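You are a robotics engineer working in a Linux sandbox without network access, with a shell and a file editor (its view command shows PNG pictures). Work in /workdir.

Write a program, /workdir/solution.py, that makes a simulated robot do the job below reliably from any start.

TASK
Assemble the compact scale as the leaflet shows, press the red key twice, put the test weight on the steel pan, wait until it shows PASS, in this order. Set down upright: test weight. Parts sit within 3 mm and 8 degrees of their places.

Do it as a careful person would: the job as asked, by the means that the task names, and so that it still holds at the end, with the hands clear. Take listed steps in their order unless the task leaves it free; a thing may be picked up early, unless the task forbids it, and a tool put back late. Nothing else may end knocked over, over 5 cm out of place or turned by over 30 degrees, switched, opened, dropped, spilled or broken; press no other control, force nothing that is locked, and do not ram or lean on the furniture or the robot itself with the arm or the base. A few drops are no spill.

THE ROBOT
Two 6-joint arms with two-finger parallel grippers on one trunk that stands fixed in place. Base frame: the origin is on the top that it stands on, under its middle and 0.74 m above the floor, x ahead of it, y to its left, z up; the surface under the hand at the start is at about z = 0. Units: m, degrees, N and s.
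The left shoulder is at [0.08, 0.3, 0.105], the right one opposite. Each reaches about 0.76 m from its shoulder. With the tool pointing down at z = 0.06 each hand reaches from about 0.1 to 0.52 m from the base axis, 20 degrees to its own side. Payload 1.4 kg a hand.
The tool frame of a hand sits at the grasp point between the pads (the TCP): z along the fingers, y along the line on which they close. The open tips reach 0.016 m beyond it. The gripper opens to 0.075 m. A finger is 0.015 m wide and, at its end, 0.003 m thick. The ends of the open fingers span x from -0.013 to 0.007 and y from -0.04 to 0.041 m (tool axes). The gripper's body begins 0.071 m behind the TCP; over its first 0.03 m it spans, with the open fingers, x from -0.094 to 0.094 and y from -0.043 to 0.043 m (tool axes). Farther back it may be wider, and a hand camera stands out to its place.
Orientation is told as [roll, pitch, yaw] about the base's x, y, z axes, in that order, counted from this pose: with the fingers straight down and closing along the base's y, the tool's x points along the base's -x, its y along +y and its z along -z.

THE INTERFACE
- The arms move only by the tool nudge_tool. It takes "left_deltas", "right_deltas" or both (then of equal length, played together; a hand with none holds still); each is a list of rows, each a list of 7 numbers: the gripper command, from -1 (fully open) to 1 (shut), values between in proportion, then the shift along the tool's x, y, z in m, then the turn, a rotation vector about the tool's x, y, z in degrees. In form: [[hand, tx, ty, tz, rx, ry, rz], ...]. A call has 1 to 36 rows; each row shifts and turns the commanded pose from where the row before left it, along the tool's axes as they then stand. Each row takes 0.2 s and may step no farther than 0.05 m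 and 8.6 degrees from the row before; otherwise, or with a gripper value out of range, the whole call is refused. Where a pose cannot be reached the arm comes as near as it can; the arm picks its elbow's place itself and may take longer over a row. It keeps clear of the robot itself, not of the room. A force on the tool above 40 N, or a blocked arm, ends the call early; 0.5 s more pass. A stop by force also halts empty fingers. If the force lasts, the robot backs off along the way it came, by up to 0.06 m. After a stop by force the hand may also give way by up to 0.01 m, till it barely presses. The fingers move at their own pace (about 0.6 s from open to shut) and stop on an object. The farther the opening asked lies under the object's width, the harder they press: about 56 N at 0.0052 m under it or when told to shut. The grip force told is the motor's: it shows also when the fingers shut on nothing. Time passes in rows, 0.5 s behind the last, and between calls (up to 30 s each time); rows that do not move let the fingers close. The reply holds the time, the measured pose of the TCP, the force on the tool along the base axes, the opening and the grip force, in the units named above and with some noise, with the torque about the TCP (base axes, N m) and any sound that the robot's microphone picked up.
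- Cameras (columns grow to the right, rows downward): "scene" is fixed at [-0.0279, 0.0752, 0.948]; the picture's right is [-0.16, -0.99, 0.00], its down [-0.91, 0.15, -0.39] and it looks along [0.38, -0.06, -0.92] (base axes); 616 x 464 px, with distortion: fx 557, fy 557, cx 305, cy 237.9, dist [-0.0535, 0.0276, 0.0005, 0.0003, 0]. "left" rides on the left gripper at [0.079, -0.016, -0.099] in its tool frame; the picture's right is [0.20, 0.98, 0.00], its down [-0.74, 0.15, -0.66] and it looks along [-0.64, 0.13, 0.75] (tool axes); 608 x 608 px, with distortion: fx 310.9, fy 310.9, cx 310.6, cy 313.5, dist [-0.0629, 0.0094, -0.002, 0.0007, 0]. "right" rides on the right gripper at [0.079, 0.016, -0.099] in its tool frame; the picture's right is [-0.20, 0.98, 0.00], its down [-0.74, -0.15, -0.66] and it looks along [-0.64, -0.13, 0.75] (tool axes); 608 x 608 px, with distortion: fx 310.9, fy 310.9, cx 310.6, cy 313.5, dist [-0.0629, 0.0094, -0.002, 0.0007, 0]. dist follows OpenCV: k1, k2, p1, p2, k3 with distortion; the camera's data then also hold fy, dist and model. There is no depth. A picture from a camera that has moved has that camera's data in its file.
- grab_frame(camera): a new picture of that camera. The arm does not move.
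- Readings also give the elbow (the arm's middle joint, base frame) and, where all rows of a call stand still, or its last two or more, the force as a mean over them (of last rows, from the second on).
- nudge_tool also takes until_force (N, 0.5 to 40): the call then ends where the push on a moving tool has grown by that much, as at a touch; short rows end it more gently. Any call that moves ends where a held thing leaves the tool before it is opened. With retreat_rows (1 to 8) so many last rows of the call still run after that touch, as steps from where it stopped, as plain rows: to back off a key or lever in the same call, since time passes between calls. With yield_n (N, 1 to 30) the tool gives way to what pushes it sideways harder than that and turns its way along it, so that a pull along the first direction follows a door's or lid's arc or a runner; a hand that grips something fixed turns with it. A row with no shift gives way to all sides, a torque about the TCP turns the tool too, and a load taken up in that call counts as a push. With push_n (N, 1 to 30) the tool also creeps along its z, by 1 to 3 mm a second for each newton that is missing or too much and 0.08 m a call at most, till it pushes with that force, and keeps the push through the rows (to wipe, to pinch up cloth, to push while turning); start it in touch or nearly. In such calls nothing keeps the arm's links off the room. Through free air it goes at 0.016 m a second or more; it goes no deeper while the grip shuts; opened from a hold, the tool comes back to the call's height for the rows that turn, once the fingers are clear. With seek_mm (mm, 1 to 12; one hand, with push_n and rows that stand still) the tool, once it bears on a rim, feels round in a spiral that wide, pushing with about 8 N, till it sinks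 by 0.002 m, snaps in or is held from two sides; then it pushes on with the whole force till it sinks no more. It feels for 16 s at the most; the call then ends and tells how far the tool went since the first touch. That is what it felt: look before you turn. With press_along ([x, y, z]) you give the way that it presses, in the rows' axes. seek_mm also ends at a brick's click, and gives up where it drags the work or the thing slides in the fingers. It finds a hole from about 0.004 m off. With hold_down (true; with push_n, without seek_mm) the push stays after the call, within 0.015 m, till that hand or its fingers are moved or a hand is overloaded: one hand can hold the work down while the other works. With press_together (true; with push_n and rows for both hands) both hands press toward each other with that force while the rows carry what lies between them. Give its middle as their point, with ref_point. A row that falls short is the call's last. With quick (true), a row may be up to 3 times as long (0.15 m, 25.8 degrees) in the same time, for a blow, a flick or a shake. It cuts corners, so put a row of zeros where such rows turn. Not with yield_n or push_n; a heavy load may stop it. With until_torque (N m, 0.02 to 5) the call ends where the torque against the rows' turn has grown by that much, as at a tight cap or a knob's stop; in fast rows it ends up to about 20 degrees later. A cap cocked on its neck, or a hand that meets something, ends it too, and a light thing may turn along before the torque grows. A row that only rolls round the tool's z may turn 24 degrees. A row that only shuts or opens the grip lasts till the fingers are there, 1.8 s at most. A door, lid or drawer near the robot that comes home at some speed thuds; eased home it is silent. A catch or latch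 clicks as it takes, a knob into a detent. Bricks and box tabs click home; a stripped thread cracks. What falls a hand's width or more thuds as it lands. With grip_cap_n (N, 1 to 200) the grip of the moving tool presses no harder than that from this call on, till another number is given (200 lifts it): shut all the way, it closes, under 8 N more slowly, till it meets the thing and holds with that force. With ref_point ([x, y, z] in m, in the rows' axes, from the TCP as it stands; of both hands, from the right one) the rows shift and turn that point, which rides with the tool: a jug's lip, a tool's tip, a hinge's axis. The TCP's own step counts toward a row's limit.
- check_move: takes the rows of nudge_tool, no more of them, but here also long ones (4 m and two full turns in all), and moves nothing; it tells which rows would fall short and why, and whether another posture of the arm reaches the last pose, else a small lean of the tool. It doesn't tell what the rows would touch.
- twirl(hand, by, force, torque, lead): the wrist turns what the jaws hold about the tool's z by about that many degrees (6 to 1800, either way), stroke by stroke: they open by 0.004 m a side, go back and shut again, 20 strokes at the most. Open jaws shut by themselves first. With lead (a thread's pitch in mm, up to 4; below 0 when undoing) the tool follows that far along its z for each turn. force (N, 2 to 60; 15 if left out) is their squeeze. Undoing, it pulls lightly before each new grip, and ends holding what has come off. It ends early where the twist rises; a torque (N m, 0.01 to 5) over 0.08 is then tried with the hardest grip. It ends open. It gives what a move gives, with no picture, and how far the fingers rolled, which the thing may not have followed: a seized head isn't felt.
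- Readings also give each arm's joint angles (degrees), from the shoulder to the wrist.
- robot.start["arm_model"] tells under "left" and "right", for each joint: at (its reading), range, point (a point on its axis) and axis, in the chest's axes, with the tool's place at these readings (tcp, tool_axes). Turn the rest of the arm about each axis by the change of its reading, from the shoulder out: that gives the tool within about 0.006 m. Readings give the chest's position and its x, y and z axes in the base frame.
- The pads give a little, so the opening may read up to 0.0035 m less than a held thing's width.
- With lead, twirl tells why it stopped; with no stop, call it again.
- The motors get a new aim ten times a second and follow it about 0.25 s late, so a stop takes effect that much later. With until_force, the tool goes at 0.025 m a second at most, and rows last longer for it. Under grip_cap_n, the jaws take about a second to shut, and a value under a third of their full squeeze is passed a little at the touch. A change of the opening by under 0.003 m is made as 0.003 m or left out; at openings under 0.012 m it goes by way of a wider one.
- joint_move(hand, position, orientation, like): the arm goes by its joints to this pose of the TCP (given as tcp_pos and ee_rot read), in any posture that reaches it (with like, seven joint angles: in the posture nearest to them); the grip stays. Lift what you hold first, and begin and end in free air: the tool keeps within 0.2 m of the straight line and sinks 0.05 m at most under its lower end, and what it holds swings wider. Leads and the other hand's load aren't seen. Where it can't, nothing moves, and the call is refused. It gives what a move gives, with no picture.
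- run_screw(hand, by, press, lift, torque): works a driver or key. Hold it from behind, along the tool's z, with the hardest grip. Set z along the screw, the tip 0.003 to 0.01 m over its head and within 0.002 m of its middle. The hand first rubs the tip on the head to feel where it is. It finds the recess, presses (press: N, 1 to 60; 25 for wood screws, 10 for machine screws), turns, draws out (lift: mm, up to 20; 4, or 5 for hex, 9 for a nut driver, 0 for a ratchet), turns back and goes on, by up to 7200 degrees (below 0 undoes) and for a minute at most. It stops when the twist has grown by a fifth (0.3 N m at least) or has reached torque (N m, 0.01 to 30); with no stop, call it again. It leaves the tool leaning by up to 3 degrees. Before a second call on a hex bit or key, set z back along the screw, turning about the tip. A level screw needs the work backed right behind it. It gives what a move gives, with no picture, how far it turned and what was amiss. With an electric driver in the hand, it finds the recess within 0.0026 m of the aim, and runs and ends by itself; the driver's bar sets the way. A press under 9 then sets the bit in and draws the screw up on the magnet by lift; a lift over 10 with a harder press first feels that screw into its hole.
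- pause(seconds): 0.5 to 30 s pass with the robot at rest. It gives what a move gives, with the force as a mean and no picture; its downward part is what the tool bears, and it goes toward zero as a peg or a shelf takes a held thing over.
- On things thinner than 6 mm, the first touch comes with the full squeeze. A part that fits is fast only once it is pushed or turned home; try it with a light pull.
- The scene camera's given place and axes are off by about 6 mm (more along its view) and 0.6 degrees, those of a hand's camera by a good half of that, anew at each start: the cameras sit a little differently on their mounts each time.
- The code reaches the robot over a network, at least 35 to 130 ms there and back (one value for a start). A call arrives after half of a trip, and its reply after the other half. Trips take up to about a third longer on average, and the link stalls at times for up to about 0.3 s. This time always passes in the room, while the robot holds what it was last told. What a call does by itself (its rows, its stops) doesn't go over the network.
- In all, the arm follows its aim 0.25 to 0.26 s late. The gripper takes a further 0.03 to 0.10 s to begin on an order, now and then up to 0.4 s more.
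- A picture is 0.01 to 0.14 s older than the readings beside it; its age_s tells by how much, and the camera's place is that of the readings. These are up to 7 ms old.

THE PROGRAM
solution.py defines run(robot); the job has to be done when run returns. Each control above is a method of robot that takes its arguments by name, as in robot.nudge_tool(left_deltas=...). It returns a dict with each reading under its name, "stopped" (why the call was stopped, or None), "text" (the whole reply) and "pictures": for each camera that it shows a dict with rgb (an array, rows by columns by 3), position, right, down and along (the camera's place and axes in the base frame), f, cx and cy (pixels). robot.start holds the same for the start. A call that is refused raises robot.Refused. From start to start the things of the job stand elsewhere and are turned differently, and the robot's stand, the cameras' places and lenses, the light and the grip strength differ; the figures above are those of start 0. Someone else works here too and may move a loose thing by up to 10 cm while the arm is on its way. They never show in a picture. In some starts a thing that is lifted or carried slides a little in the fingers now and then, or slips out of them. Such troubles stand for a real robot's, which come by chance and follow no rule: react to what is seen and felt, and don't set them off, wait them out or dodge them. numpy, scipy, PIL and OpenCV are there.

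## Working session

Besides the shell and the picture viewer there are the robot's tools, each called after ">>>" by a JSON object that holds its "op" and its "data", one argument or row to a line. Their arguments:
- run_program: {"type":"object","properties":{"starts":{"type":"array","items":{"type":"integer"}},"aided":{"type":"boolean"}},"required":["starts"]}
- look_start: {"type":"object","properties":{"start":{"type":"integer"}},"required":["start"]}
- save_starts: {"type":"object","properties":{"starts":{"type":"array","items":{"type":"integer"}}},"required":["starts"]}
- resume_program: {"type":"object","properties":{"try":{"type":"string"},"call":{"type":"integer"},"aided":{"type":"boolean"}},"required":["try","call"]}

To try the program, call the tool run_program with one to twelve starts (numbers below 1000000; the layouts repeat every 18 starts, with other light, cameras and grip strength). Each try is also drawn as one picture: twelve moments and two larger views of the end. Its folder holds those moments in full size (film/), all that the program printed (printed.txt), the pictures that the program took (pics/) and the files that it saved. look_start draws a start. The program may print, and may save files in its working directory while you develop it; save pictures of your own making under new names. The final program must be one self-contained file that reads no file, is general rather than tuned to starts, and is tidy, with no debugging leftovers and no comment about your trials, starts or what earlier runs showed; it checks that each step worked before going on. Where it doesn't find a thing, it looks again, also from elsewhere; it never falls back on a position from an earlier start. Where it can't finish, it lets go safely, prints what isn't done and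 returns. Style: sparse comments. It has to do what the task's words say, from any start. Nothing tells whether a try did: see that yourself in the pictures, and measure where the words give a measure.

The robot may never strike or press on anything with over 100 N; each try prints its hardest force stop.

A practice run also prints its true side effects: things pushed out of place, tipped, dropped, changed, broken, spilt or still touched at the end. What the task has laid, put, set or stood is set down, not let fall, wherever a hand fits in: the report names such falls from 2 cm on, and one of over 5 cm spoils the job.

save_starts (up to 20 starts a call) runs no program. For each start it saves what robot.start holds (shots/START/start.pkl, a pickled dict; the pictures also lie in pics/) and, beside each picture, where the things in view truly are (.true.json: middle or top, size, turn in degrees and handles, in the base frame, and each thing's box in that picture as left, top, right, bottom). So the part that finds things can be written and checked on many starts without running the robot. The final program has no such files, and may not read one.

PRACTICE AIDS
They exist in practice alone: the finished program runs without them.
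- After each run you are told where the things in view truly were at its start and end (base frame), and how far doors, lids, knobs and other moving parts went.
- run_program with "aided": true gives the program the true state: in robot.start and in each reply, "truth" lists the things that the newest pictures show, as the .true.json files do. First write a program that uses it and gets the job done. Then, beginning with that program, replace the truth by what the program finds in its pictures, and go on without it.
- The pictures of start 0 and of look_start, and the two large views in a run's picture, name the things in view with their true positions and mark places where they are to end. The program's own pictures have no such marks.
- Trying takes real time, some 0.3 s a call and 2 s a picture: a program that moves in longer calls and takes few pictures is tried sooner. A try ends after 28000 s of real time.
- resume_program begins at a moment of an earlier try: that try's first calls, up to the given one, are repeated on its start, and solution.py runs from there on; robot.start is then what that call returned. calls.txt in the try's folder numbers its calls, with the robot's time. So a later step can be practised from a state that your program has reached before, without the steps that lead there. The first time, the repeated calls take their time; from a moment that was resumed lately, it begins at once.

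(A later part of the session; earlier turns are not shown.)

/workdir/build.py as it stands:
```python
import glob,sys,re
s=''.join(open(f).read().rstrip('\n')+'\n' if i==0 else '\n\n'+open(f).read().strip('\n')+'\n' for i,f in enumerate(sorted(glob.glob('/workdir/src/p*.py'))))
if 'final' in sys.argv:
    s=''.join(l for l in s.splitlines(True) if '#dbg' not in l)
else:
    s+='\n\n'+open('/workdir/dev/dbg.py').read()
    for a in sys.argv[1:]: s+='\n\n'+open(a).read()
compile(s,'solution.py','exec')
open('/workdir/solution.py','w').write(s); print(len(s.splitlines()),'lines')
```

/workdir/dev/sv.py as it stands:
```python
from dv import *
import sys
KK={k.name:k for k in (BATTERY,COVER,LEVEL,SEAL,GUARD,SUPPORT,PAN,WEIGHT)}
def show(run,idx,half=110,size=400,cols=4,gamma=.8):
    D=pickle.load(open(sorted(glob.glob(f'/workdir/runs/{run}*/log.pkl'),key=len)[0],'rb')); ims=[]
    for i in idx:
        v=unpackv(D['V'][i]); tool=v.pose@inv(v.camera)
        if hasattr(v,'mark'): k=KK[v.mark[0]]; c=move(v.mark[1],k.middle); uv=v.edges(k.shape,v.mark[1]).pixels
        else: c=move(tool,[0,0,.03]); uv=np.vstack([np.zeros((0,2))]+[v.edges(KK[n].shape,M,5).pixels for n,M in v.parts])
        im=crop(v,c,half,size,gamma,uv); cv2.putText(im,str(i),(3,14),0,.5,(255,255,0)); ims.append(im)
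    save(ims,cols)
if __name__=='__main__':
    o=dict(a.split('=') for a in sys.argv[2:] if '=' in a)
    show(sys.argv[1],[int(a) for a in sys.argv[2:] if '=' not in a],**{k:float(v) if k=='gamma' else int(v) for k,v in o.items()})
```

View /workdir/runs/050_start93/film.png

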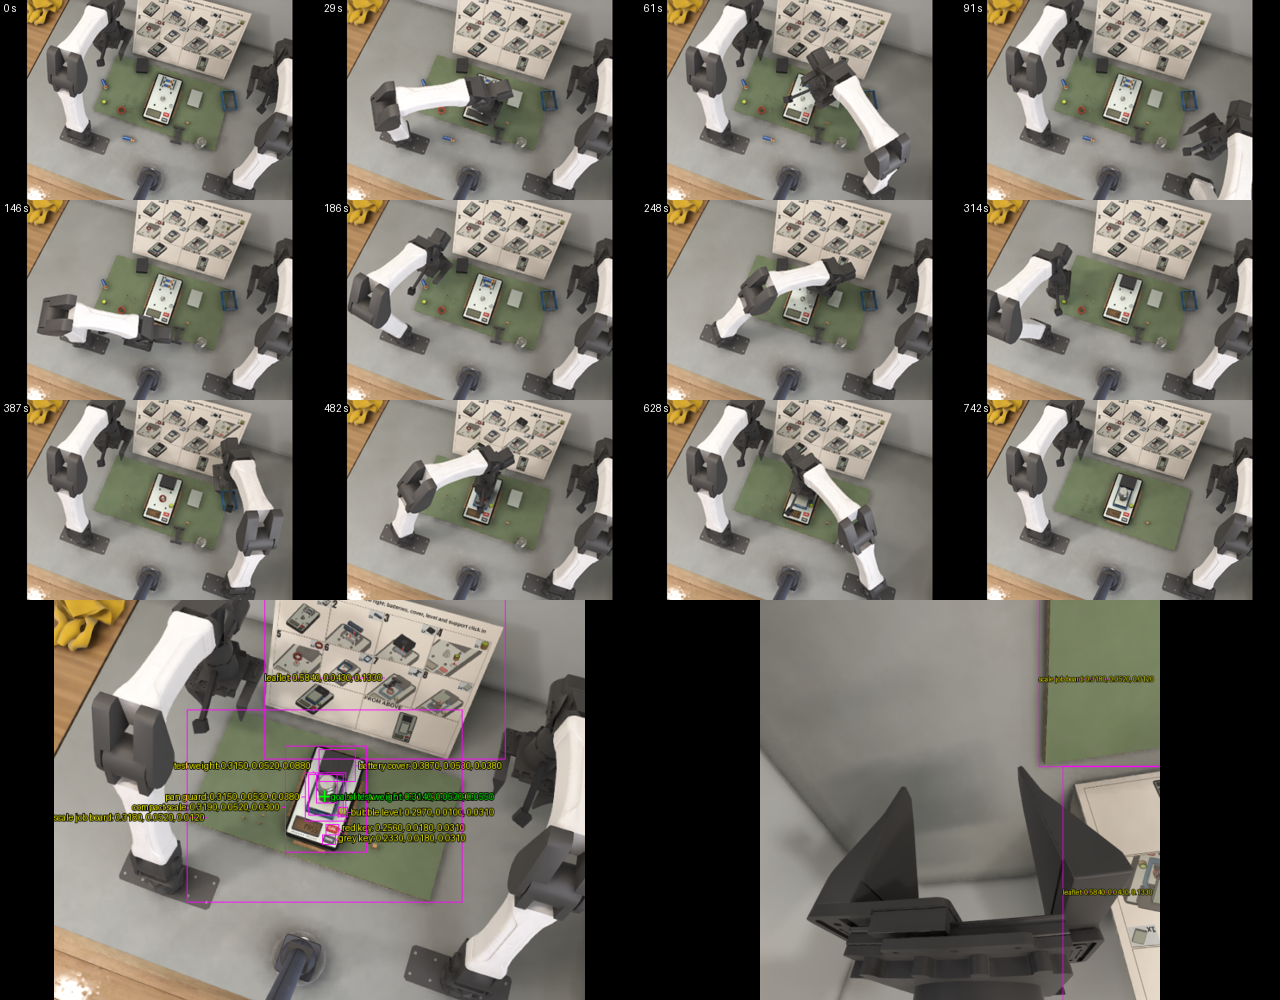

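```bash
cd /workdir; ls runs/050_start93 runs/050_start93/film; ls runs/050_start93/pics | wc -l; ls runs/050_start93/pics | tail -5
```

```text
runs/050_start93:
calls.txt
film
film.png
pics
printed.txt
solution.py

runs/050_start93/film:
00_0s.png
01_29s.png
02_61s.png
03_91s.png
04_146s.png
05_186s.png
06_248s.png
07_314s.png
08_387s.png
09_482s.png
10_628s.png
11_742s.png
274
557_right.png
560_right.json
560_right.png
564_right.json
564_right.png
```

```bash
cd /workdir; cat > dev/last.py <<'EOF'
import sys,glob,cv2,numpy as np
run=sys.argv[1]; ims=[]
for d in sorted(glob.glob(f'/workdir/runs/{run}_start*'),key=lambda d:int(d.split('start')[-1])):
    f=sorted(glob.glob(d+'/pics/*.png'),key=lambda f:int(f.split('/')[-1].split('_')[0]))[-1]
    im=cv2.imread(f)[0:400,100:500].copy()
    cv2.putText(im,d.split('_')[-1],(5,25),0,0.8,(0,255,255),2); ims.append(im)
while len(ims)%4: ims.append(ims[0]*0)
cv2.imwrite('/workdir/v/last.png',np.vstack([np.hstack(ims[i:i+4]) for i in range(0,len(ims),4)]))
EOF
python3 dev/last.py 050
```

```text
(no output)
```

View /workdir/v/last.png

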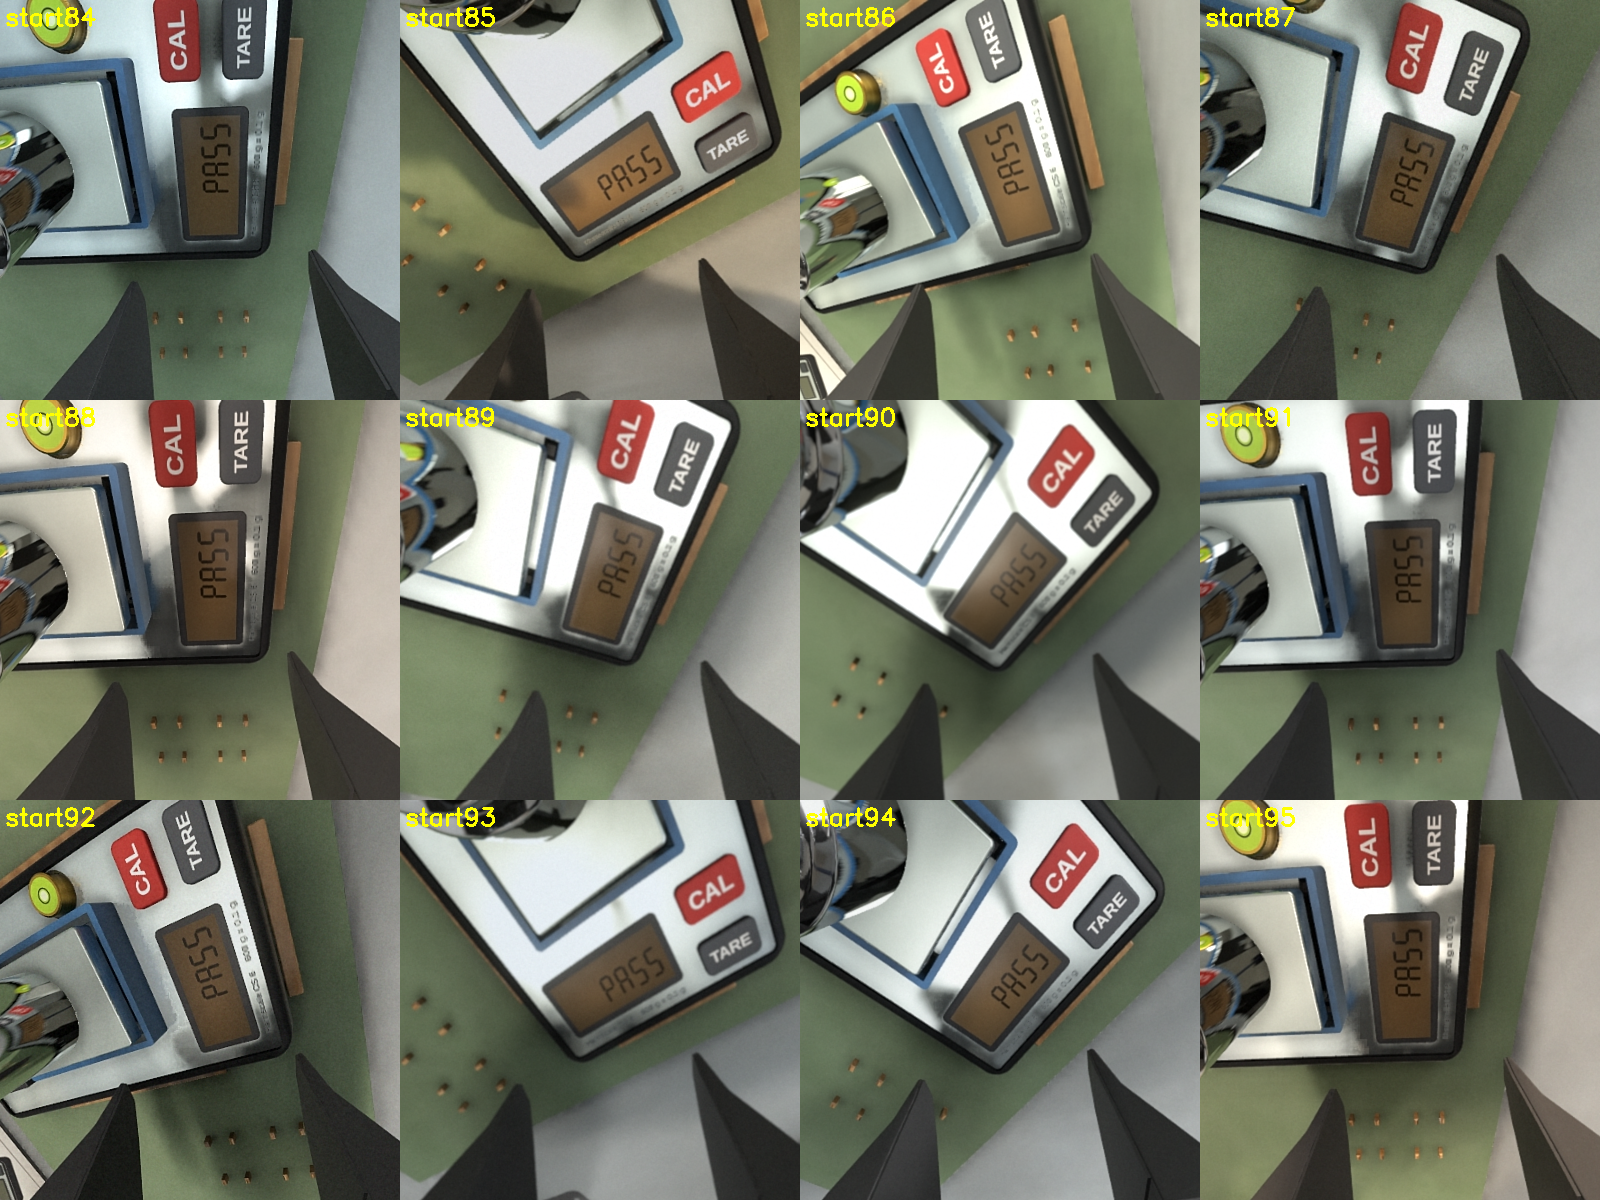

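>>> {"op": "run_program", "data": {
  "starts": [96,97,98,99,100,101,102,103,104,105,106,107]
}}

```text
start 96: the program ran to its end; ended at 732 s after 549 calls; force stops 0; side effects: none; picture: runs/051_start96/film.png
truly, at the start (base frame, m): dust seal middle [0.287, -0.088, 0.014], turned 73.0 degrees; steel pan middle [0.402, -0.116, 0.014], turned -18.0 degrees; pan guard middle [0.389, -0.236, 0.018], turned -16.0 degrees; penlight battery middle [0.172, 0.057, 0.013], turned -6.0 degrees; penlight battery middle [0.25, 0.184, 0.016], turned -166.0 degrees; battery cover middle [0.436, 0.15, 0.018], turned -105.0 degrees; bubble level middle [0.169, 0.097, 0.008], turned -88.0 degrees; pan support middle [0.17, -0.24, 0.009], turned 46.0 degrees; red key middle [0.255, -0.032, 0.031], slid to -0.0 (shut 0.0, open 0.002); test weight middle [0.281, -0.175, 0.042], turned 73.0 degrees; steel pan top [0.402, -0.116, 0.019], turned -18.0 degrees; compact scale middle [0.318, 0.002, 0.03], turned -90.0 degrees; grey key middle [0.232, -0.032, 0.031], slid to -0.0 (shut 0.0, open 0.002); scale job board middle [0.318, 0.002, 0.012], turned -90.0 degrees; leaflet middle [0.578, 0.002, 0.133], turned -90.0 degrees
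truly, at the end (base frame, m): steel pan middle [0.314, 0.002, 0.05], turned -90.0 degrees; pan guard middle [0.314, 0.002, 0.038], turned -90.0 degrees; battery cover middle [0.386, 0.002, 0.038], turned -90.0 degrees; bubble level middle [0.296, -0.04, 0.031], turned 78.0 degrees; red key middle [0.255, -0.032, 0.031], slid to -0.0 (shut 0.0, open 0.002); test weight middle [0.314, 0.003, 0.088], turned 94.0 degrees; steel pan top [0.314, 0.002, 0.055], turned -90.0 degrees; compact scale middle [0.318, 0.002, 0.03], turned -90.0 degrees; grey key middle [0.232, -0.032, 0.031], slid to -0.0 (shut 0.0, open 0.002); scale job board middle [0.318, 0.002, 0.012], turned -90.0 degrees; leaflet middle [0.578, 0.002, 0.133], turned -90.0 degrees
truly, parts that move: red key slides from 0 (shut) to 2 (open) mm: -0 at the start, -0 to 1.5 on the way, -0 at the end; grey key slides from 0 (shut) to 2 (open) mm: -0 at the start, -0 to -0 on the way, -0 at the end
The scale is assembled and shows PASS.

start 97: the program ran to its end; ended at 736 s after 506 calls; force stops 0; side effects: none; picture: runs/051_start97/film.png
truly, at the start (base frame, m): dust seal middle [0.293, 0.218, 0.011], turned -74.0 degrees; steel pan middle [0.413, -0.173, 0.014], turned -90.0 degrees; pan guard middle [0.462, -0.261, 0.018], turned -143.0 degrees; penlight battery middle [0.32, 0.14, 0.016], turned 127.0 degrees; penlight battery middle [0.287, 0.283, 0.007], turned -39.0 degrees; battery cover middle [0.448, 0.203, 0.018], turned 172.0 degrees; bubble level middle [0.243, 0.087, 0.017], turned -23.0 degrees; pan support middle [0.376, -0.275, 0.016], turned 3.0 degrees; red key middle [0.305, -0.082, 0.031], slid to -0.0 (shut 0.0, open 0.002); test weight middle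 [0.237, -0.287, 0.042], turned 14.0 degrees; steel pan top [0.413, -0.173, 0.019], turned -90.0 degrees; compact scale middle [0.368, -0.048, 0.03], turned -90.0 degrees; grey key middle [0.282, -0.082, 0.031], slid to -0.0 (shut 0.0, open 0.002); scale job board middle [0.368, -0.048, 0.012], turned -90.0 degrees; leaflet middle [0.628, -0.048, 0.133], turned -90.0 degrees; duster middle [0.618, 0.652, 0.021], its own corners [[0.557, 0.625, 0.001], [0.523, 0.701, 0.004], [0.632, 0.601, 0.042], [0.673, 0.568, 0.001]], 21% lying open
truly, at the end (base frame, m): dust seal middle [0.363, -0.048, 0.034], turned 45.0 degrees; steel pan middle [0.364, -0.048, 0.05], turned -90.0 degrees; pan guard middle [0.363, -0.048, 0.038], turned -90.0 degrees; battery cover middle [0.436, -0.048, 0.038], turned 90.0 degrees; bubble level middle [0.346, -0.09, 0.031], turned -100.0 degrees; pan support middle [0.364, -0.048, 0.046], turned -89.0 degrees; red key middle [0.305, -0.082, 0.031], slid to -0.0 (shut 0.0, open 0.002); test weight middle [0.363, -0.047, 0.088], turned 62.0 degrees; steel pan top [0.364, -0.048, 0.055], turned -90.0 degrees; compact scale middle [0.368, -0.048, 0.03], turned -90.0 degrees; grey key middle [0.282, -0.082, 0.031], slid to -0.0 (shut 0.0, open 0.002); scale job board middle [0.368, -0.048, 0.012], turned -90.0 degrees; leaflet middle [0.628, -0.048, 0.133], turned -90.0 degrees; duster middle [0.618, 0.652, 0.021], its own corners [[0.557, 0.625, 0.001], [0.523, 0.701, 0.004], [0.632, 0.601, 0.042], [0.673, 0.568, 0.001]], 21% lying open
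truly, parts that move: red key slides from 0 (shut) to 2 (open) mm: -0 at the start, -0 to 1.5 on the way, -0 at the end; grey key slides from 0 (shut) to 2 (open) mm: -0 at the start, -0 to -0 on the way, -0 at the end
Looking again: the battery is not where it was.
The scale is assembled and shows PASS.

start 98: the program ran to its end; ended at 649 s after 476 calls; force stops 0; side effects: none; picture: runs/051_start98/film.png
truly, at the start (base frame, m): dust seal middle [0.18, 0.014, 0.012], turned 70.0 degrees; steel pan middle [0.363, -0.123, 0.014], turned -90.0 degrees; pan guard middle [0.37, -0.25, 0.018], turned 164.0 degrees; penlight battery middle [0.175, 0.308, 0.007], turned 34.0 degrees; penlight battery middle [0.227, 0.184, 0.016], turned -122.0 degrees; battery cover middle [0.351, 0.116, 0.018], turned 101.0 degrees; bubble level middle [0.294, 0.198, 0.017], turned 150.0 degrees; pan support middle [0.253, -0.123, 0.019], turned -90.0 degrees; red key middle [0.255, -0.032, 0.031], slid to -0.0 (shut 0.0, open 0.002); test weight middle [0.211, -0.193, 0.042], turned -23.0 degrees; steel pan top [0.363, -0.123, 0.019], turned -90.0 degrees; compact scale middle [0.318, 0.002, 0.03], turned -90.0 degrees; leaflet middle [0.578, 0.053, 0.133], turned -89.0 degrees; scale job board middle [0.318, 0.002, 0.012], turned -90.0 degrees; grey key middle [0.232, -0.032, 0.031], slid to -0.0 (shut 0.0, open 0.002); duster middle [0.568, 0.702, 0.021], its own corners [[0.507, 0.675, 0.001], [0.473, 0.751, 0.004], [0.582, 0.651, 0.042], [0.623, 0.618, 0.001]], 21% lying open
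truly, at the end (base frame, m): steel pan middle [0.315, 0.002, 0.05], turned -90.0 degrees; pan guard middle [0.314, 0.002, 0.038], turned 90.0 degrees; battery cover middle [0.386, 0.002, 0.038], turned 90.0 degrees; bubble level middle [0.297, -0.04, 0.032], turned 105.0 degrees; red key middle [0.255, -0.032, 0.031], slid to -0.0 (shut 0.0, open 0.002); test weight middle [0.314, 0.002, 0.088], turned 145.0 degrees; steel pan top [0.315, 0.002, 0.055], turned -90.0 degrees; compact scale middle [0.318, 0.002, 0.03], turned -90.0 degrees; leaflet middle [0.578, 0.053, 0.133], turned -89.0 degrees; scale job board middle [0.318, 0.002, 0.012], turned -90.0 degrees; grey key middle [0.232, -0.032, 0.031], slid to -0.0 (shut 0.0, open 0.002); duster middle [0.568, 0.702, 0.021], its own corners [[0.507, 0.675, 0.001], [0.473, 0.751, 0.004], [0.582, 0.651, 0.042], [0.623, 0.618, 0.001]], 21% lying open
truly, parts that move: red key slides from 0 (shut) to 2 (open) mm: -0 at the start, -0 to 1.5 on the way, -0 at the end; grey key slides from 0 (shut) to 2 (open) mm: -0 at the start, -0 to -0 on the way, -0 at the end
Looking again: the battery cover is not where it was.
The scale is assembled and shows PASS.

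start 99: the program ran to its end; ended at 623 s after 424 calls; force stops 0; side effects: none; picture: runs/051_start99/film.png
truly, at the start (base frame, m): dust seal middle [0.246, 0.242, 0.014], turned -40.0 degrees; steel pan middle [0.413, -0.073, 0.014], turned -90.0 degrees; pan guard middle [0.456, -0.16, 0.018], turned 146.0 degrees; penlight battery middle [0.254, 0.178, 0.016], turned 57.0 degrees; penlight battery middle [0.369, 0.19, 0.016], turned -35.0 degrees; battery cover middle [0.478, 0.272, 0.018], turned -133.0 degrees; bubble level middle [0.242, 0.1, 0.017], turned 172.0 degrees; pan support middle [0.247, -0.08, 0.016], turned -124.0 degrees; red key middle [0.305, 0.018, 0.031], slid to -0.0 (shut 0.0, open 0.002); test weight middle [0.363, -0.193, 0.042], turned -145.0 degrees; steel pan top [0.413, -0.073, 0.019], turned -90.0 degrees; compact scale middle [0.368, 0.052, 0.03], turned -90.0 degrees; scale job board middle [0.368, 0.052, 0.012], turned -90.0 degrees; grey key middle [0.282, 0.018, 0.031], slid to -0.0 (shut 0.0, open 0.002); leaflet middle [0.628, 0.052, 0.133], turned -90.0 degrees
truly, at the end (base frame, m): steel pan middle [0.364, 0.052, 0.05], turned -90.0 degrees; pan guard middle [0.364, 0.052, 0.038], turned 90.0 degrees; battery cover middle [0.436, 0.052, 0.038], turned 90.0 degrees; bubble level middle [0.346, 0.01, 0.031], turned 127.0 degrees; red key middle [0.305, 0.019, 0.031], slid to -0.0 (shut 0.0, open 0.002); test weight middle [0.365, 0.052, 0.088], turned 64.0 degrees; steel pan top [0.364, 0.052, 0.055], turned -90.0 degrees; compact scale middle [0.368, 0.052, 0.03], turned -90.0 degrees; scale job board middle [0.368, 0.052, 0.012], turned -90.0 degrees; grey key middle [0.282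, 0.019, 0.031], slid to -0.0 (shut 0.0, open 0.002); leaflet middle [0.628, 0.052, 0.133], turned -90.0 degrees
truly, parts that move: red key slides from 0 (shut) to 2 (open) mm: -0 at the start, -0 to 1.5 on the way, -0 at the end; grey key slides from 0 (shut) to 2 (open) mm: -0 at the start, -0 to -0 on the way, -0 at the end
The scale is assembled and shows PASS.

start 100: the program ran to its end; ended at 579 s after 402 calls; force stops 0; side effects: none; picture: runs/051_start100/film.png
truly, at the start (base frame, m): dust seal middle [0.227, 0.293, 0.011], turned 145.0 degrees; steel pan middle [0.454, -0.068, 0.014], turned -176.0 degrees; pan guard middle [0.445, -0.158, 0.018], turned -94.0 degrees; penlight battery middle [0.383, 0.3, 0.016], turned -84.0 degrees; penlight battery middle [0.25, 0.25, 0.016], turned 176.0 degrees; battery cover middle [0.47, 0.196, 0.018], turned -10.0 degrees; bubble level middle [0.239, 0.172, 0.017], turned -71.0 degrees; pan support middle [0.335, -0.13, 0.016], turned -83.0 degrees; red key middle [0.305, 0.018, 0.031], slid to -0.0 (shut 0.0, open 0.002); test weight middle [0.27, -0.2, 0.042], turned -25.0 degrees; steel pan top [0.454, -0.068, 0.019], turned -176.0 degrees; compact scale middle [0.368, 0.052, 0.03], turned -90.0 degrees; scale job board middle [0.368, 0.052, 0.012], turned -90.0 degrees; grey key middle [0.282, 0.018, 0.031], slid to -0.0 (shut 0.0, open 0.002); leaflet middle [0.622, 0.066, 0.133], turned -91.0 degrees
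truly, at the end (base frame, m): steel pan middle [0.365, 0.051, 0.05], turned 90.0 degrees; pan guard middle [0.365, 0.051, 0.038], turned -90.0 degrees; battery cover middle [0.436, 0.051, 0.038], turned -90.0 degrees; bubble level middle [0.346, 0.01, 0.031], turned -66.0 degrees; red key middle [0.305, 0.018, 0.031], slid to -0.0 (shut 0.0, open 0.002); test weight middle [0.365, 0.051, 0.088], turned -171.0 degrees; steel pan top [0.365, 0.051, 0.055], turned -90.0 degrees; compact scale middle [0.368, 0.052, 0.03], turned -90.0 degrees; scale job board middle [0.368, 0.052, 0.012], turned -90.0 degrees; grey key middle [0.282, 0.018, 0.031], slid to -0.0 (shut 0.0, open 0.002); leaflet middle [0.622, 0.066, 0.133], turned -91.0 degrees
truly, parts that move: red key slides from 0 (shut) to 2 (open) mm: -0 at the start, -0 to 1.5 on the way, -0 at the end; grey key slides from 0 (shut) to 2 (open) mm: -0 at the start, -0 to -0 on the way, -0 at the end
The scale is assembled and shows PASS.

start 101: the program ran to its end; ended at 663 s after 464 calls; force stops 0; side effects: none; picture: runs/051_start101/film.png
truly, at the start (base frame, m): dust seal middle [0.242, 0.105, 0.014], turned 110.0 degrees; steel pan middle [0.449, -0.16, 0.014], turned -78.0 degrees; pan guard middle [0.38, -0.317, 0.016], turned 77.0 degrees; penlight battery middle [0.2, -0.091, 0.007], turned -99.0 degrees; penlight battery middle [0.31, 0.205, 0.016], turned 18.0 degrees; battery cover middle [0.478, 0.081, 0.018], turned -173.0 degrees; bubble level middle [0.38, 0.06, 0.017], turned -55.0 degrees; pan support middle [0.376, 0.159, 0.016], turned -172.0 degrees; red key middle [0.305, -0.082, 0.031], slid to -0.0 (shut 0.0, open 0.002); test weight middle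 [0.263, -0.301, 0.042], turned 76.0 degrees; steel pan top [0.449, -0.16, 0.019], turned -78.0 degrees; compact scale middle [0.368, -0.048, 0.03], turned -90.0 degrees; grey key middle [0.282, -0.082, 0.031], slid to -0.0 (shut 0.0, open 0.002); scale job board middle [0.368, -0.048, 0.012], turned -90.0 degrees; leaflet middle [0.628, -0.048, 0.133], turned -90.0 degrees; duster middle [0.618, 0.652, 0.021], its own corners [[0.557, 0.625, 0.001], [0.523, 0.701, 0.004], [0.632, 0.601, 0.042], [0.673, 0.568, 0.001]], 21% lying open
truly, at the end (base frame, m): dust seal middle [0.364, -0.048, 0.034], turned -36.0 degrees; steel pan middle [0.364, -0.048, 0.05], turned -90.0 degrees; pan guard middle [0.365, -0.048, 0.038], turned 90.0 degrees; battery cover middle [0.436, -0.048, 0.038], turned 90.0 degrees; bubble level middle [0.346, -0.09, 0.031], turned -66.0 degrees; pan support middle [0.364, -0.048, 0.046], turned -90.0 degrees; red key middle [0.305, -0.082, 0.031], slid to -0.0 (shut 0.0, open 0.002); test weight middle [0.364, -0.048, 0.088], turned -131.0 degrees; steel pan top [0.364, -0.048, 0.055], turned -90.0 degrees; compact scale middle [0.368, -0.048, 0.03], turned -90.0 degrees; grey key middle [0.282, -0.082, 0.031], slid to -0.0 (shut 0.0, open 0.002); scale job board middle [0.368, -0.048, 0.012], turned -90.0 degrees; leaflet middle [0.628, -0.048, 0.133], turned -90.0 degrees; duster middle [0.618, 0.652, 0.021], its own corners [[0.557, 0.625, 0.001], [0.523, 0.701, 0.004], [0.632, 0.601, 0.042], [0.673, 0.568, 0.001]], 21% lying open
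truly, parts that move: red key slides from 0 (shut) to 2 (open) mm: -0 at the start, -0 to 1.5 on the way, -0 at the end; grey key slides from 0 (shut) to 2 (open) mm: -0 at the start, -0 to -0 on the way, -0 at the end
Looking again: the bubble level is not where it was.
The scale is assembled and shows PASS.

start 102: the program ran to its end; ended at 696 s after 495 calls; force stops 0; side effects: none; picture: runs/051_start102/film.png
truly, at the start (base frame, m): dust seal middle [0.18, 0.233, 0.013], turned -91.0 degrees; steel pan middle [0.406, -0.139, 0.014], turned 151.0 degrees; pan guard middle [0.415, -0.259, 0.017], turned 120.0 degrees; penlight battery middle [0.175, 0.015, 0.014], turned 160.0 degrees; penlight battery middle [0.185, 0.091, 0.016], turned -159.0 degrees; battery cover middle [0.422, 0.124, 0.018], turned -4.0 degrees; bubble level middle [0.279, 0.179, 0.017], turned 178.0 degrees; pan support middle [0.186, -0.106, 0.016], turned -59.0 degrees; red key middle [0.255, -0.032, 0.031], slid to -0.0 (shut 0.0, open 0.002); test weight middle [0.281, -0.186, 0.042], turned 34.0 degrees; steel pan top [0.406, -0.139, 0.019], turned 151.0 degrees; compact scale middle [0.318, 0.002, 0.03], turned -90.0 degrees; leaflet middle [0.573, 0.04, 0.133], turned -91.0 degrees; scale job board middle [0.318, 0.002, 0.012], turned -90.0 degrees; grey key middle [0.232, -0.032, 0.031], slid to -0.0 (shut 0.0, open 0.002); duster middle [0.568, 0.702, 0.021], its own corners [[0.507, 0.675, 0.001], [0.473, 0.751, 0.004], [0.582, 0.651, 0.042], [0.623, 0.618, 0.001]], 21% lying open
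truly, at the end (base frame, m): steel pan middle [0.314, 0.002, 0.05], turned 90.0 degrees; pan guard middle [0.314, 0.002, 0.038], turned 90.0 degrees; battery cover middle [0.386, 0.002, 0.038], turned -90.0 degrees; bubble level middle [0.296, -0.04, 0.031], turned 144.0 degrees; red key middle [0.255, -0.032, 0.031], slid to -0.0 (shut 0.0, open 0.002); test weight middle [0.316, 0.003, 0.088], turned -75.0 degrees; steel pan top [0.314, 0.002, 0.055], turned -90.0 degrees; compact scale middle [0.318, 0.002, 0.03], turned -90.0 degrees; leaflet middle [0.573, 0.04, 0.133], turned -91.0 degrees; scale job board middle [0.318, 0.002, 0.012], turned -90.0 degrees; grey key middle [0.232, -0.032, 0.031], slid to -0.0 (shut 0.0, open 0.002); duster middle [0.568, 0.702, 0.021], its own corners [[0.507, 0.675, 0.001], [0.473, 0.751, 0.004], [0.582, 0.651, 0.042], [0.623, 0.618, 0.001]], 21% lying open
truly, parts that move: red key slides from 0 (shut) to 2 (open) mm: -0 at the start, -0 to 1.5 on the way, -0 at the end; grey key slides from 0 (shut) to 2 (open) mm: -0 at the start, -0 to -0 on the way, -0 at the end
Looking again: the battery cover is not where it was.
The scale is assembled and shows PASS.

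start 103: the program ran to its end; ended at 595 s after 444 calls; force stops 0; side effects: none; picture: runs/051_start103/film.png
truly, at the start (base frame, m): dust seal middle [0.18, 0.134, 0.012], turned 101.0 degrees; steel pan middle [0.37, -0.081, 0.014], turned 77.0 degrees; pan guard middle [0.392, -0.186, 0.018], turned 64.0 degrees; penlight battery middle [0.204, 0.293, 0.016], turned -67.0 degrees; penlight battery middle [0.278, 0.182, 0.016], turned -90.0 degrees; battery cover middle [0.404, 0.225, 0.018], turned -36.0 degrees; bubble level middle [0.32, 0.161, 0.017], turned -29.0 degrees; pan support middle [0.276, -0.101, 0.016], turned 88.0 degrees; red key middle [0.255, 0.018, 0.031], slid to -0.0 (shut 0.0, open 0.002); test weight middle [0.238, -0.165, 0.042], turned -123.0 degrees; steel pan top [0.37, -0.081, 0.019], turned 77.0 degrees; compact scale middle [0.318, 0.052, 0.03], turned -90.0 degrees; leaflet middle [0.584, 0.089, 0.133], turned -91.0 degrees; scale job board middle [0.318, 0.052, 0.012], turned -90.0 degrees; grey key middle [0.232, 0.018, 0.031], slid to -0.0 (shut 0.0, open 0.002)
truly, at the end (base frame, m): steel pan middle [0.315, 0.051, 0.05], turned 90.0 degrees; pan guard middle [0.315, 0.052, 0.038], turned 90.0 degrees; battery cover middle [0.387, 0.051, 0.038], turned -90.0 degrees; bubble level middle [0.297, 0.009, 0.031], turned -16.0 degrees; red key middle [0.256, 0.017, 0.031], slid to -0.0 (shut 0.0, open 0.002); test weight middle [0.315, 0.052, 0.088], turned -135.0 degrees; steel pan top [0.315, 0.051, 0.055], turned -90.0 degrees; compact scale middle [0.319, 0.051, 0.03], turned -90.0 degrees; leaflet middle [0.584, 0.089, 0.133], turned -91.0 degrees; scale job board middle [0.318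, 0.052, 0.012], turned -90.0 degrees; grey key middle [0.233, 0.017, 0.031], slid to -0.0 (shut 0.0, open 0.002)
truly, parts that move: red key slides from 0 (shut) to 2 (open) mm: -0 at the start, -0 to 1.5 on the way, -0 at the end; grey key slides from 0 (shut) to 2 (open) mm: -0 at the start, -0 to -0 on the way, -0 at the end
The scale is assembled and shows PASS.

start 104: the program ran to its end; ended at 709 s after 455 calls; force stops 0; side effects: none; picture: runs/051_start104/film.png
truly, at the start (base frame, m): dust seal middle [0.335, 0.021, 0.014], turned 56.0 degrees; steel pan middle [0.47, 0.027, 0.014], turned 6.0 degrees; pan guard middle [0.456, -0.336, 0.018], turned -10.0 degrees; penlight battery middle [0.308, -0.195, 0.016], turned 37.0 degrees; penlight battery middle [0.279, 0.16, 0.016], turned 110.0 degrees; battery cover middle [0.474, 0.133, 0.018], turned -112.0 degrees; bubble level middle [0.262, -0.206, 0.017], turned 88.0 degrees; pan support middle [0.322, -0.273, 0.016], turned -154.0 degrees; red key middle [0.305, -0.132, 0.031], slid to -0.0 (shut 0.0, open 0.002); test weight middle [0.239, -0.291, 0.042], turned -99.0 degrees; steel pan top [0.47, 0.027, 0.019], turned 6.0 degrees; compact scale middle [0.368, -0.098, 0.03], turned -90.0 degrees; grey key middle [0.282, -0.132, 0.031], slid to -0.0 (shut 0.0, open 0.002); scale job board middle [0.368, -0.098, 0.012], turned -90.0 degrees; leaflet middle [0.628, -0.098, 0.133], turned -90.0 degrees; duster middle [0.618, 0.602, 0.021], its own corners [[0.557, 0.575, 0.001], [0.523, 0.651, 0.004], [0.632, 0.551, 0.042], [0.673, 0.518, 0.001]], 21% lying open
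truly, at the end (base frame, m): steel pan middle [0.365, -0.098, 0.05], turned 90.0 degrees; pan guard middle [0.365, -0.098, 0.038], turned -90.0 degrees; battery cover middle [0.437, -0.099, 0.038], turned 90.0 degrees; bubble level middle [0.347, -0.14, 0.031], turned 120.0 degrees; red key middle [0.306, -0.132, 0.031], slid to -0.0 (shut 0.0, open 0.002); test weight middle [0.365, -0.099, 0.088], turned 129.0 degrees; steel pan top [0.365, -0.098, 0.055], turned -90.0 degrees; compact scale middle [0.369, -0.099, 0.03], turned -90.0 degrees; grey key middle [0.283, -0.132, 0.031], slid to -0.0 (shut 0.0, open 0.002); scale job board middle [0.368, -0.098, 0.012], turned -90.0 degrees; leaflet middle [0.628, -0.098, 0.133], turned -90.0 degrees; duster middle [0.618, 0.602, 0.021], its own corners [[0.557, 0.575, 0.001], [0.523, 0.651, 0.004], [0.632, 0.551, 0.042], [0.673, 0.518, 0.001]], 21% lying open
truly, parts that move: red key slides from 0 (shut) to 2 (open) mm: -0 at the start, -0 to 1.5 on the way, -0 at the end; grey key slides from 0 (shut) to 2 (open) mm: -0 at the start, -0 to -0 on the way, -0 at the end
The scale is assembled and shows PASS.

start 105: the program ran to its end; ended at 1005 s after 676 calls; force stops 0; side effects: none; picture: runs/051_start105/film.png
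truly, at the start (base frame, m): dust seal middle [0.238, 0.201, 0.014], turned -127.0 degrees; steel pan middle [0.389, -0.15, 0.014], turned 87.0 degrees; pan guard middle [0.415, -0.318, 0.016], turned -88.0 degrees; penlight battery middle [0.234, -0.046, 0.016], turned 69.0 degrees; penlight battery middle [0.236, 0.077, 0.016], turned 162.0 degrees; battery cover middle [0.445, 0.143, 0.018], turned -22.0 degrees; bubble level middle [0.361, 0.069, 0.017], turned -163.0 degrees; pan support middle [0.221, -0.263, 0.009], turned 179.0 degrees; red key middle [0.305, -0.082, 0.031], slid to -0.0 (shut 0.0, open 0.002); test weight middle [0.321, -0.222, 0.042], turned -50.0 degrees; steel pan top [0.389, -0.15, 0.019], turned 87.0 degrees; compact scale middle [0.368, -0.048, 0.03], turned -90.0 degrees; grey key middle [0.282, -0.082, 0.031], slid to -0.0 (shut 0.0, open 0.002); scale job board middle [0.368, -0.048, 0.012], turned -90.0 degrees; leaflet middle [0.618, -0.087, 0.133], turned -90.0 degrees; duster middle [0.618, 0.652, 0.021], its own corners [[0.557, 0.625, 0.001], [0.523, 0.701, 0.004], [0.632, 0.601, 0.042], [0.673, 0.568, 0.001]], 21% lying open
truly, at the end (base frame, m): dust seal middle [0.367, -0.048, 0.036], turned 164.0 degrees; steel pan middle [0.367, -0.048, 0.052], turned 89.0 degrees; pan guard middle [0.368, -0.048, 0.04], turned -91.0 degrees; battery cover middle [0.439, -0.049, 0.042], turned -90.0 degrees; bubble level middle [0.349, -0.09, 0.033], turned 124.0 degrees; red key middle [0.308, -0.081, 0.032], slid to -0.0 (shut 0.0, open 0.002); test weight middle [0.366, -0.048, 0.09], turned -126.0 degrees; steel pan top [0.367, -0.048, 0.057], turned -91.0 degrees; compact scale middle [0.371, -0.048, 0.032], turned -91.0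 degrees; grey key middle [0.285, -0.081, 0.031], slid to -0.0 (shut 0.0, open 0.002); scale job board middle [0.368, -0.048, 0.012], turned -90.0 degrees; leaflet middle [0.618, -0.087, 0.133], turned -90.0 degrees
truly, parts that move: red key slides from 0 (shut) to 2 (open) mm: -0 at the start, -0 to 1.5 on the way, -0 at the end; grey key slides from 0 (shut) to 2 (open) mm: -0 at the start, -0 to -0 on the way, -0 at the end
The scale is assembled and shows PASS.

start 106: the program ran to its end; ended at 679 s after 484 calls; force stops 0; side effects: none; picture: runs/051_start106/film.png
truly, at the start (base frame, m): dust seal middle [0.247, 0.229, 0.014], turned -173.0 degrees; steel pan middle [0.339, -0.146, 0.014], turned 167.0 degrees; pan guard middle [0.419, -0.262, 0.017], turned -10.0 degrees; penlight battery middle [0.178, 0.121, 0.015], turned -5.0 degrees; penlight battery middle [0.308, 0.103, 0.016], turned 89.0 degrees; battery cover middle [0.402, 0.127, 0.018], turned 117.0 degrees; bubble level middle [0.235, 0.081, 0.017], turned 174.0 degrees; pan support middle [0.251, -0.213, 0.016], turned -12.0 degrees; red key middle [0.255, -0.032, 0.031], slid to -0.0 (shut 0.0, open 0.002); test weight middle [0.123, -0.132, 0.019], turned -91.0 degrees; steel pan top [0.339, -0.146, 0.019], turned 167.0 degrees; compact scale middle [0.318, 0.002, 0.03], turned -90.0 degrees; scale job board middle [0.318, 0.002, 0.012], turned -90.0 degrees; grey key middle [0.232, -0.032, 0.031], slid to -0.0 (shut 0.0, open 0.002); leaflet middle [0.586, 0.014, 0.133], turned -90.0 degrees; duster middle [0.568, 0.702, 0.021], its own corners [[0.507, 0.675, 0.001], [0.473, 0.751, 0.004], [0.582, 0.651, 0.042], [0.623, 0.618, 0.001]], 21% lying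 open
truly, at the end (base frame, m): steel pan middle [0.314, 0.002, 0.05], turned 90.0 degrees; pan guard middle [0.314, 0.002, 0.038], turned 90.0 degrees; battery cover middle [0.386, 0.003, 0.038], turned 90.0 degrees; bubble level middle [0.296, -0.04, 0.031], turned -97.0 degrees; red key middle [0.255, -0.032, 0.031], slid to -0.0 (shut 0.0, open 0.002); test weight middle [0.314, 0.002, 0.088], turned 140.0 degrees; steel pan top [0.314, 0.002, 0.055], turned -90.0 degrees; compact scale middle [0.318, 0.002, 0.03], turned -90.0 degrees; scale job board middle [0.318, 0.002, 0.012], turned -90.0 degrees; grey key middle [0.232, -0.032, 0.031], slid to -0.0 (shut 0.0, open 0.002); leaflet middle [0.586, 0.014, 0.133], turned -90.0 degrees; duster middle [0.568, 0.702, 0.021], its own corners [[0.507, 0.675, 0.001], [0.473, 0.751, 0.004], [0.582, 0.651, 0.042], [0.623, 0.618, 0.001]], 21% lying open
truly, parts that move: red key slides from 0 (shut) to 2 (open) mm: -0 at the start, -0 to 1.5 on the way, -0 at the end; grey key slides from 0 (shut) to 2 (open) mm: -0 at the start, -0 to -0 on the way, -0 at the end
The scale is assembled and shows PASS.

start 107: the program ran to its end; ended at 645 s after 445 calls; force stops 0; side effects: none; picture: runs/051_start107/film.png
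truly, at the start (base frame, m): dust seal middle [0.285, 0.252, 0.014], turned -4.0 degrees; steel pan middle [0.413, -0.123, 0.014], turned -90.0 degrees; pan guard middle [0.395, -0.231, 0.018], turned -163.0 degrees; penlight battery middle [0.307, 0.199, 0.016], turned -174.0 degrees; penlight battery middle [0.236, 0.163, 0.016], turned 4.0 degrees; battery cover middle [0.429, 0.12, 0.018], turned -177.0 degrees; bubble level middle [0.239, -0.089, 0.017], turned 13.0 degrees; pan support middle [0.32, -0.115, 0.016], turned 157.0 degrees; red key middle [0.305, -0.032, 0.031], slid to -0.0 (shut 0.0, open 0.002); test weight middle [0.252, 0.102, 0.042], turned 130.0 degrees; steel pan top [0.413, -0.123, 0.019], turned -90.0 degrees; compact scale middle [0.368, 0.002, 0.03], turned -90.0 degrees; grey key middle [0.282, -0.032, 0.031], slid to -0.0 (shut 0.0, open 0.002); scale job board middle [0.368, 0.002, 0.012], turned -90.0 degrees; leaflet middle [0.634, 0.006, 0.133], turned -90.0 degrees
truly, at the end (base frame, m): steel pan middle [0.364, 0.002, 0.05], turned -90.0 degrees; pan guard middle [0.364, 0.002, 0.038], turned 90.0 degrees; battery cover middle [0.436, 0.002, 0.038], turned 90.0 degrees; bubble level middle [0.346, -0.04, 0.031], turned -43.0 degrees; red key middle [0.305, -0.032, 0.031], slid to -0.0 (shut 0.0, open 0.002); test weight middle [0.366, 0.001, 0.088], turned 112.0 degrees; steel pan top [0.364, 0.002, 0.055], turned -90.0 degrees; compact scale middle [0.368, 0.002, 0.03], turned -90.0 degrees; grey key middle [0.282, -0.032, 0.031], slid to -0.0 (shut 0.0, open 0.002); scale job board middle [0.368, 0.002, 0.012], turned -90.0 degrees; leaflet middle [0.634, 0.006, 0.133], turned -90.0 degrees
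truly, parts that move: red key slides from 0 (shut) to 2 (open) mm: -0 at the start, -0 to 1.5 on the way, -0 at the end; grey key slides from 0 (shut) to 2 (open) mm: -0 at the start, -0 to -0 on the way, -0 at the end
The scale is assembled and shows PASS.
```

```bash
cd /workdir; sed -n 200,210p runs/051_start98/calls.txt; ls runs/051_start98/pics | sed -n 1,6p; cat dev/lg.sh; cat dev/rs.py | head -30; cat runs/051_start98/pics/$(ls runs/051_start98/pics | grep json | sed -n 30p) | head -c 600
```

```text
200 298.3 s grab_frame
201 299.0 s check_move
202 299.1 s check_move
203 299.2 s check_move
204 302.4 s nudge_tool
205 304.1 s nudge_tool
206 304.2 s grab_frame
207 306.6 s nudge_tool
208 307.9 s nudge_tool
209 308.7 s nudge_tool
210 308.8 s grab_frame
000_left.json
000_left.png
000_right.json
000_right.png
000_scene.json
000_scene.png
#!/bin/bash
# compact trouble summary of runs
for d in /workdir/runs/$1*; do echo "== $(basename $d): $(grep -v "^Looking" $d/printed.txt | head -1 | cut -c1-90)"
awk '/ PLAN /{if($0~/True/)st++; pl++} / off /{of++} / within 6/{wi++} / SLID/{sl++} /ASTRAY|!!/{print "    " substr($0,1,130)} / aside /{as++} / DONE /{n=$NF; printf "%s:%s", substr(n,1,3), (pl>1?"P" pl:"") (as?"A" as:"") (of>2?"o" of:"") (wi>1?"w" wi:"") (sl?"S" sl:""); printf " "; pl=st=of=wi=sl=as=0} END{print " | rest P" pl " A" as " o" of " w" wi " S" sl}' $d/log.txt; done
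from sv import *
def note(*a): pass
class Fake:
    Refused=Exception
    def __init__(s): s.start=pickle.load(open('/workdir/shots/5/start.pkl','rb'))
    def check_move(s,**k): return dict(text='')
def state(run,i):
    D=pickle.load(open(glob.glob(f'/workdir/runs/{run}/log.pkl')[0],'rb')); v=unpackv(D['V'][i])
    job=Job.__new__(Job); R=Fake(); job.robot=R; job.arms=[Arm(R,s,D['base']) for s in SIDES]
    job.unseen=[]; job.handled={}; job.fitted=[]
    job.loose=[Part(KK[n],M) for n,M in v.parts]
    for a in job.arms:
        for w in D['V'][:i+1]:
            if w['side']==a.side and w.get('known'): a.sightings.append((w['joints'],w['pose'],spread(.1,.5)))
        a.calibrate()
    arm=job.arms[SIDES.index(v.side)]; arm.q=v.joints-arm.play(v.joints); arm.aim=arm.q.copy(); arm.width=arm.opening=v.width
    arm.fix=v.pose@inv(v.camera)@inv(arm.tool)
    part=None
    if hasattr(v,'mark'):
        part=min([p for p in job.loose if p.kind.name==v.mark[0]],key=lambda p:norm(p.pose[:3,3]-v.mark[1][:3,3])); part.pose=v.mark[1]
        part.arm=arm; part.grasp=part.taken=inv(part.pose)@arm.tool; part.width=v.width+.001
    return job,arm,part,v
if __name__=='__main__':
    job,arm,part,v=state('023_start5',51)
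    T=job.terrain(part); goal=ASSEMBLY[3].pose
    print(arm.q/DEG, arm.chain.low/DEG, arm.chain.high/DEG, arm.tool.round(3))
    print(T.gaps(arm.tool[None],part.bulk()))
    for inw in (0,.06):
        for h in (0,.025,.05,.08):
            q=raised(arm,arm.tool,h,inw); print(inw,h,q is not None and (q/DEG).round(),q is not None and T.gaps((arm.fix@arm.place(q))[None],part.bulk()).round(3))
{"position": [0.3627, 0.0952, 0.1388], "right": [0.9612, 0.2579, 0.0985], "down": [0.0929, -0.6384, 0.764], "along": [0.2599, -0.7252, -0.6376], "f": 310.9, "cx": 310.6, "cy": 313.5, "fy": 310.9, "dist": [-0.0629, 0.0094, -0.002, 0.0007, 0], "model": "radial", "age_s": 0.043}
```

View /workdir/runs/051_start105/film.png

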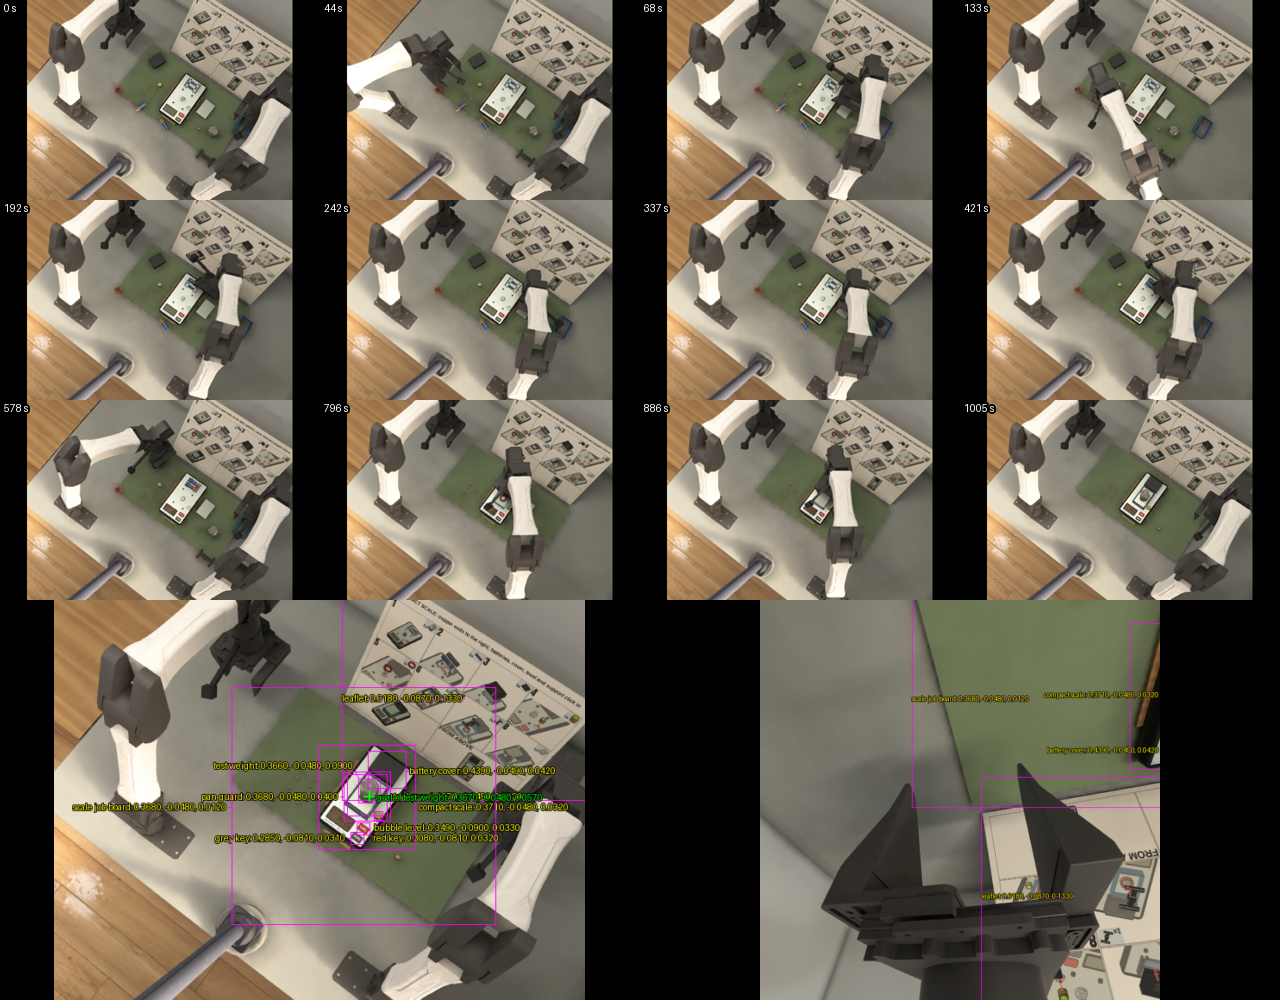

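```bash
cd /workdir; python3 build.py
```

```text
1952 lines
```

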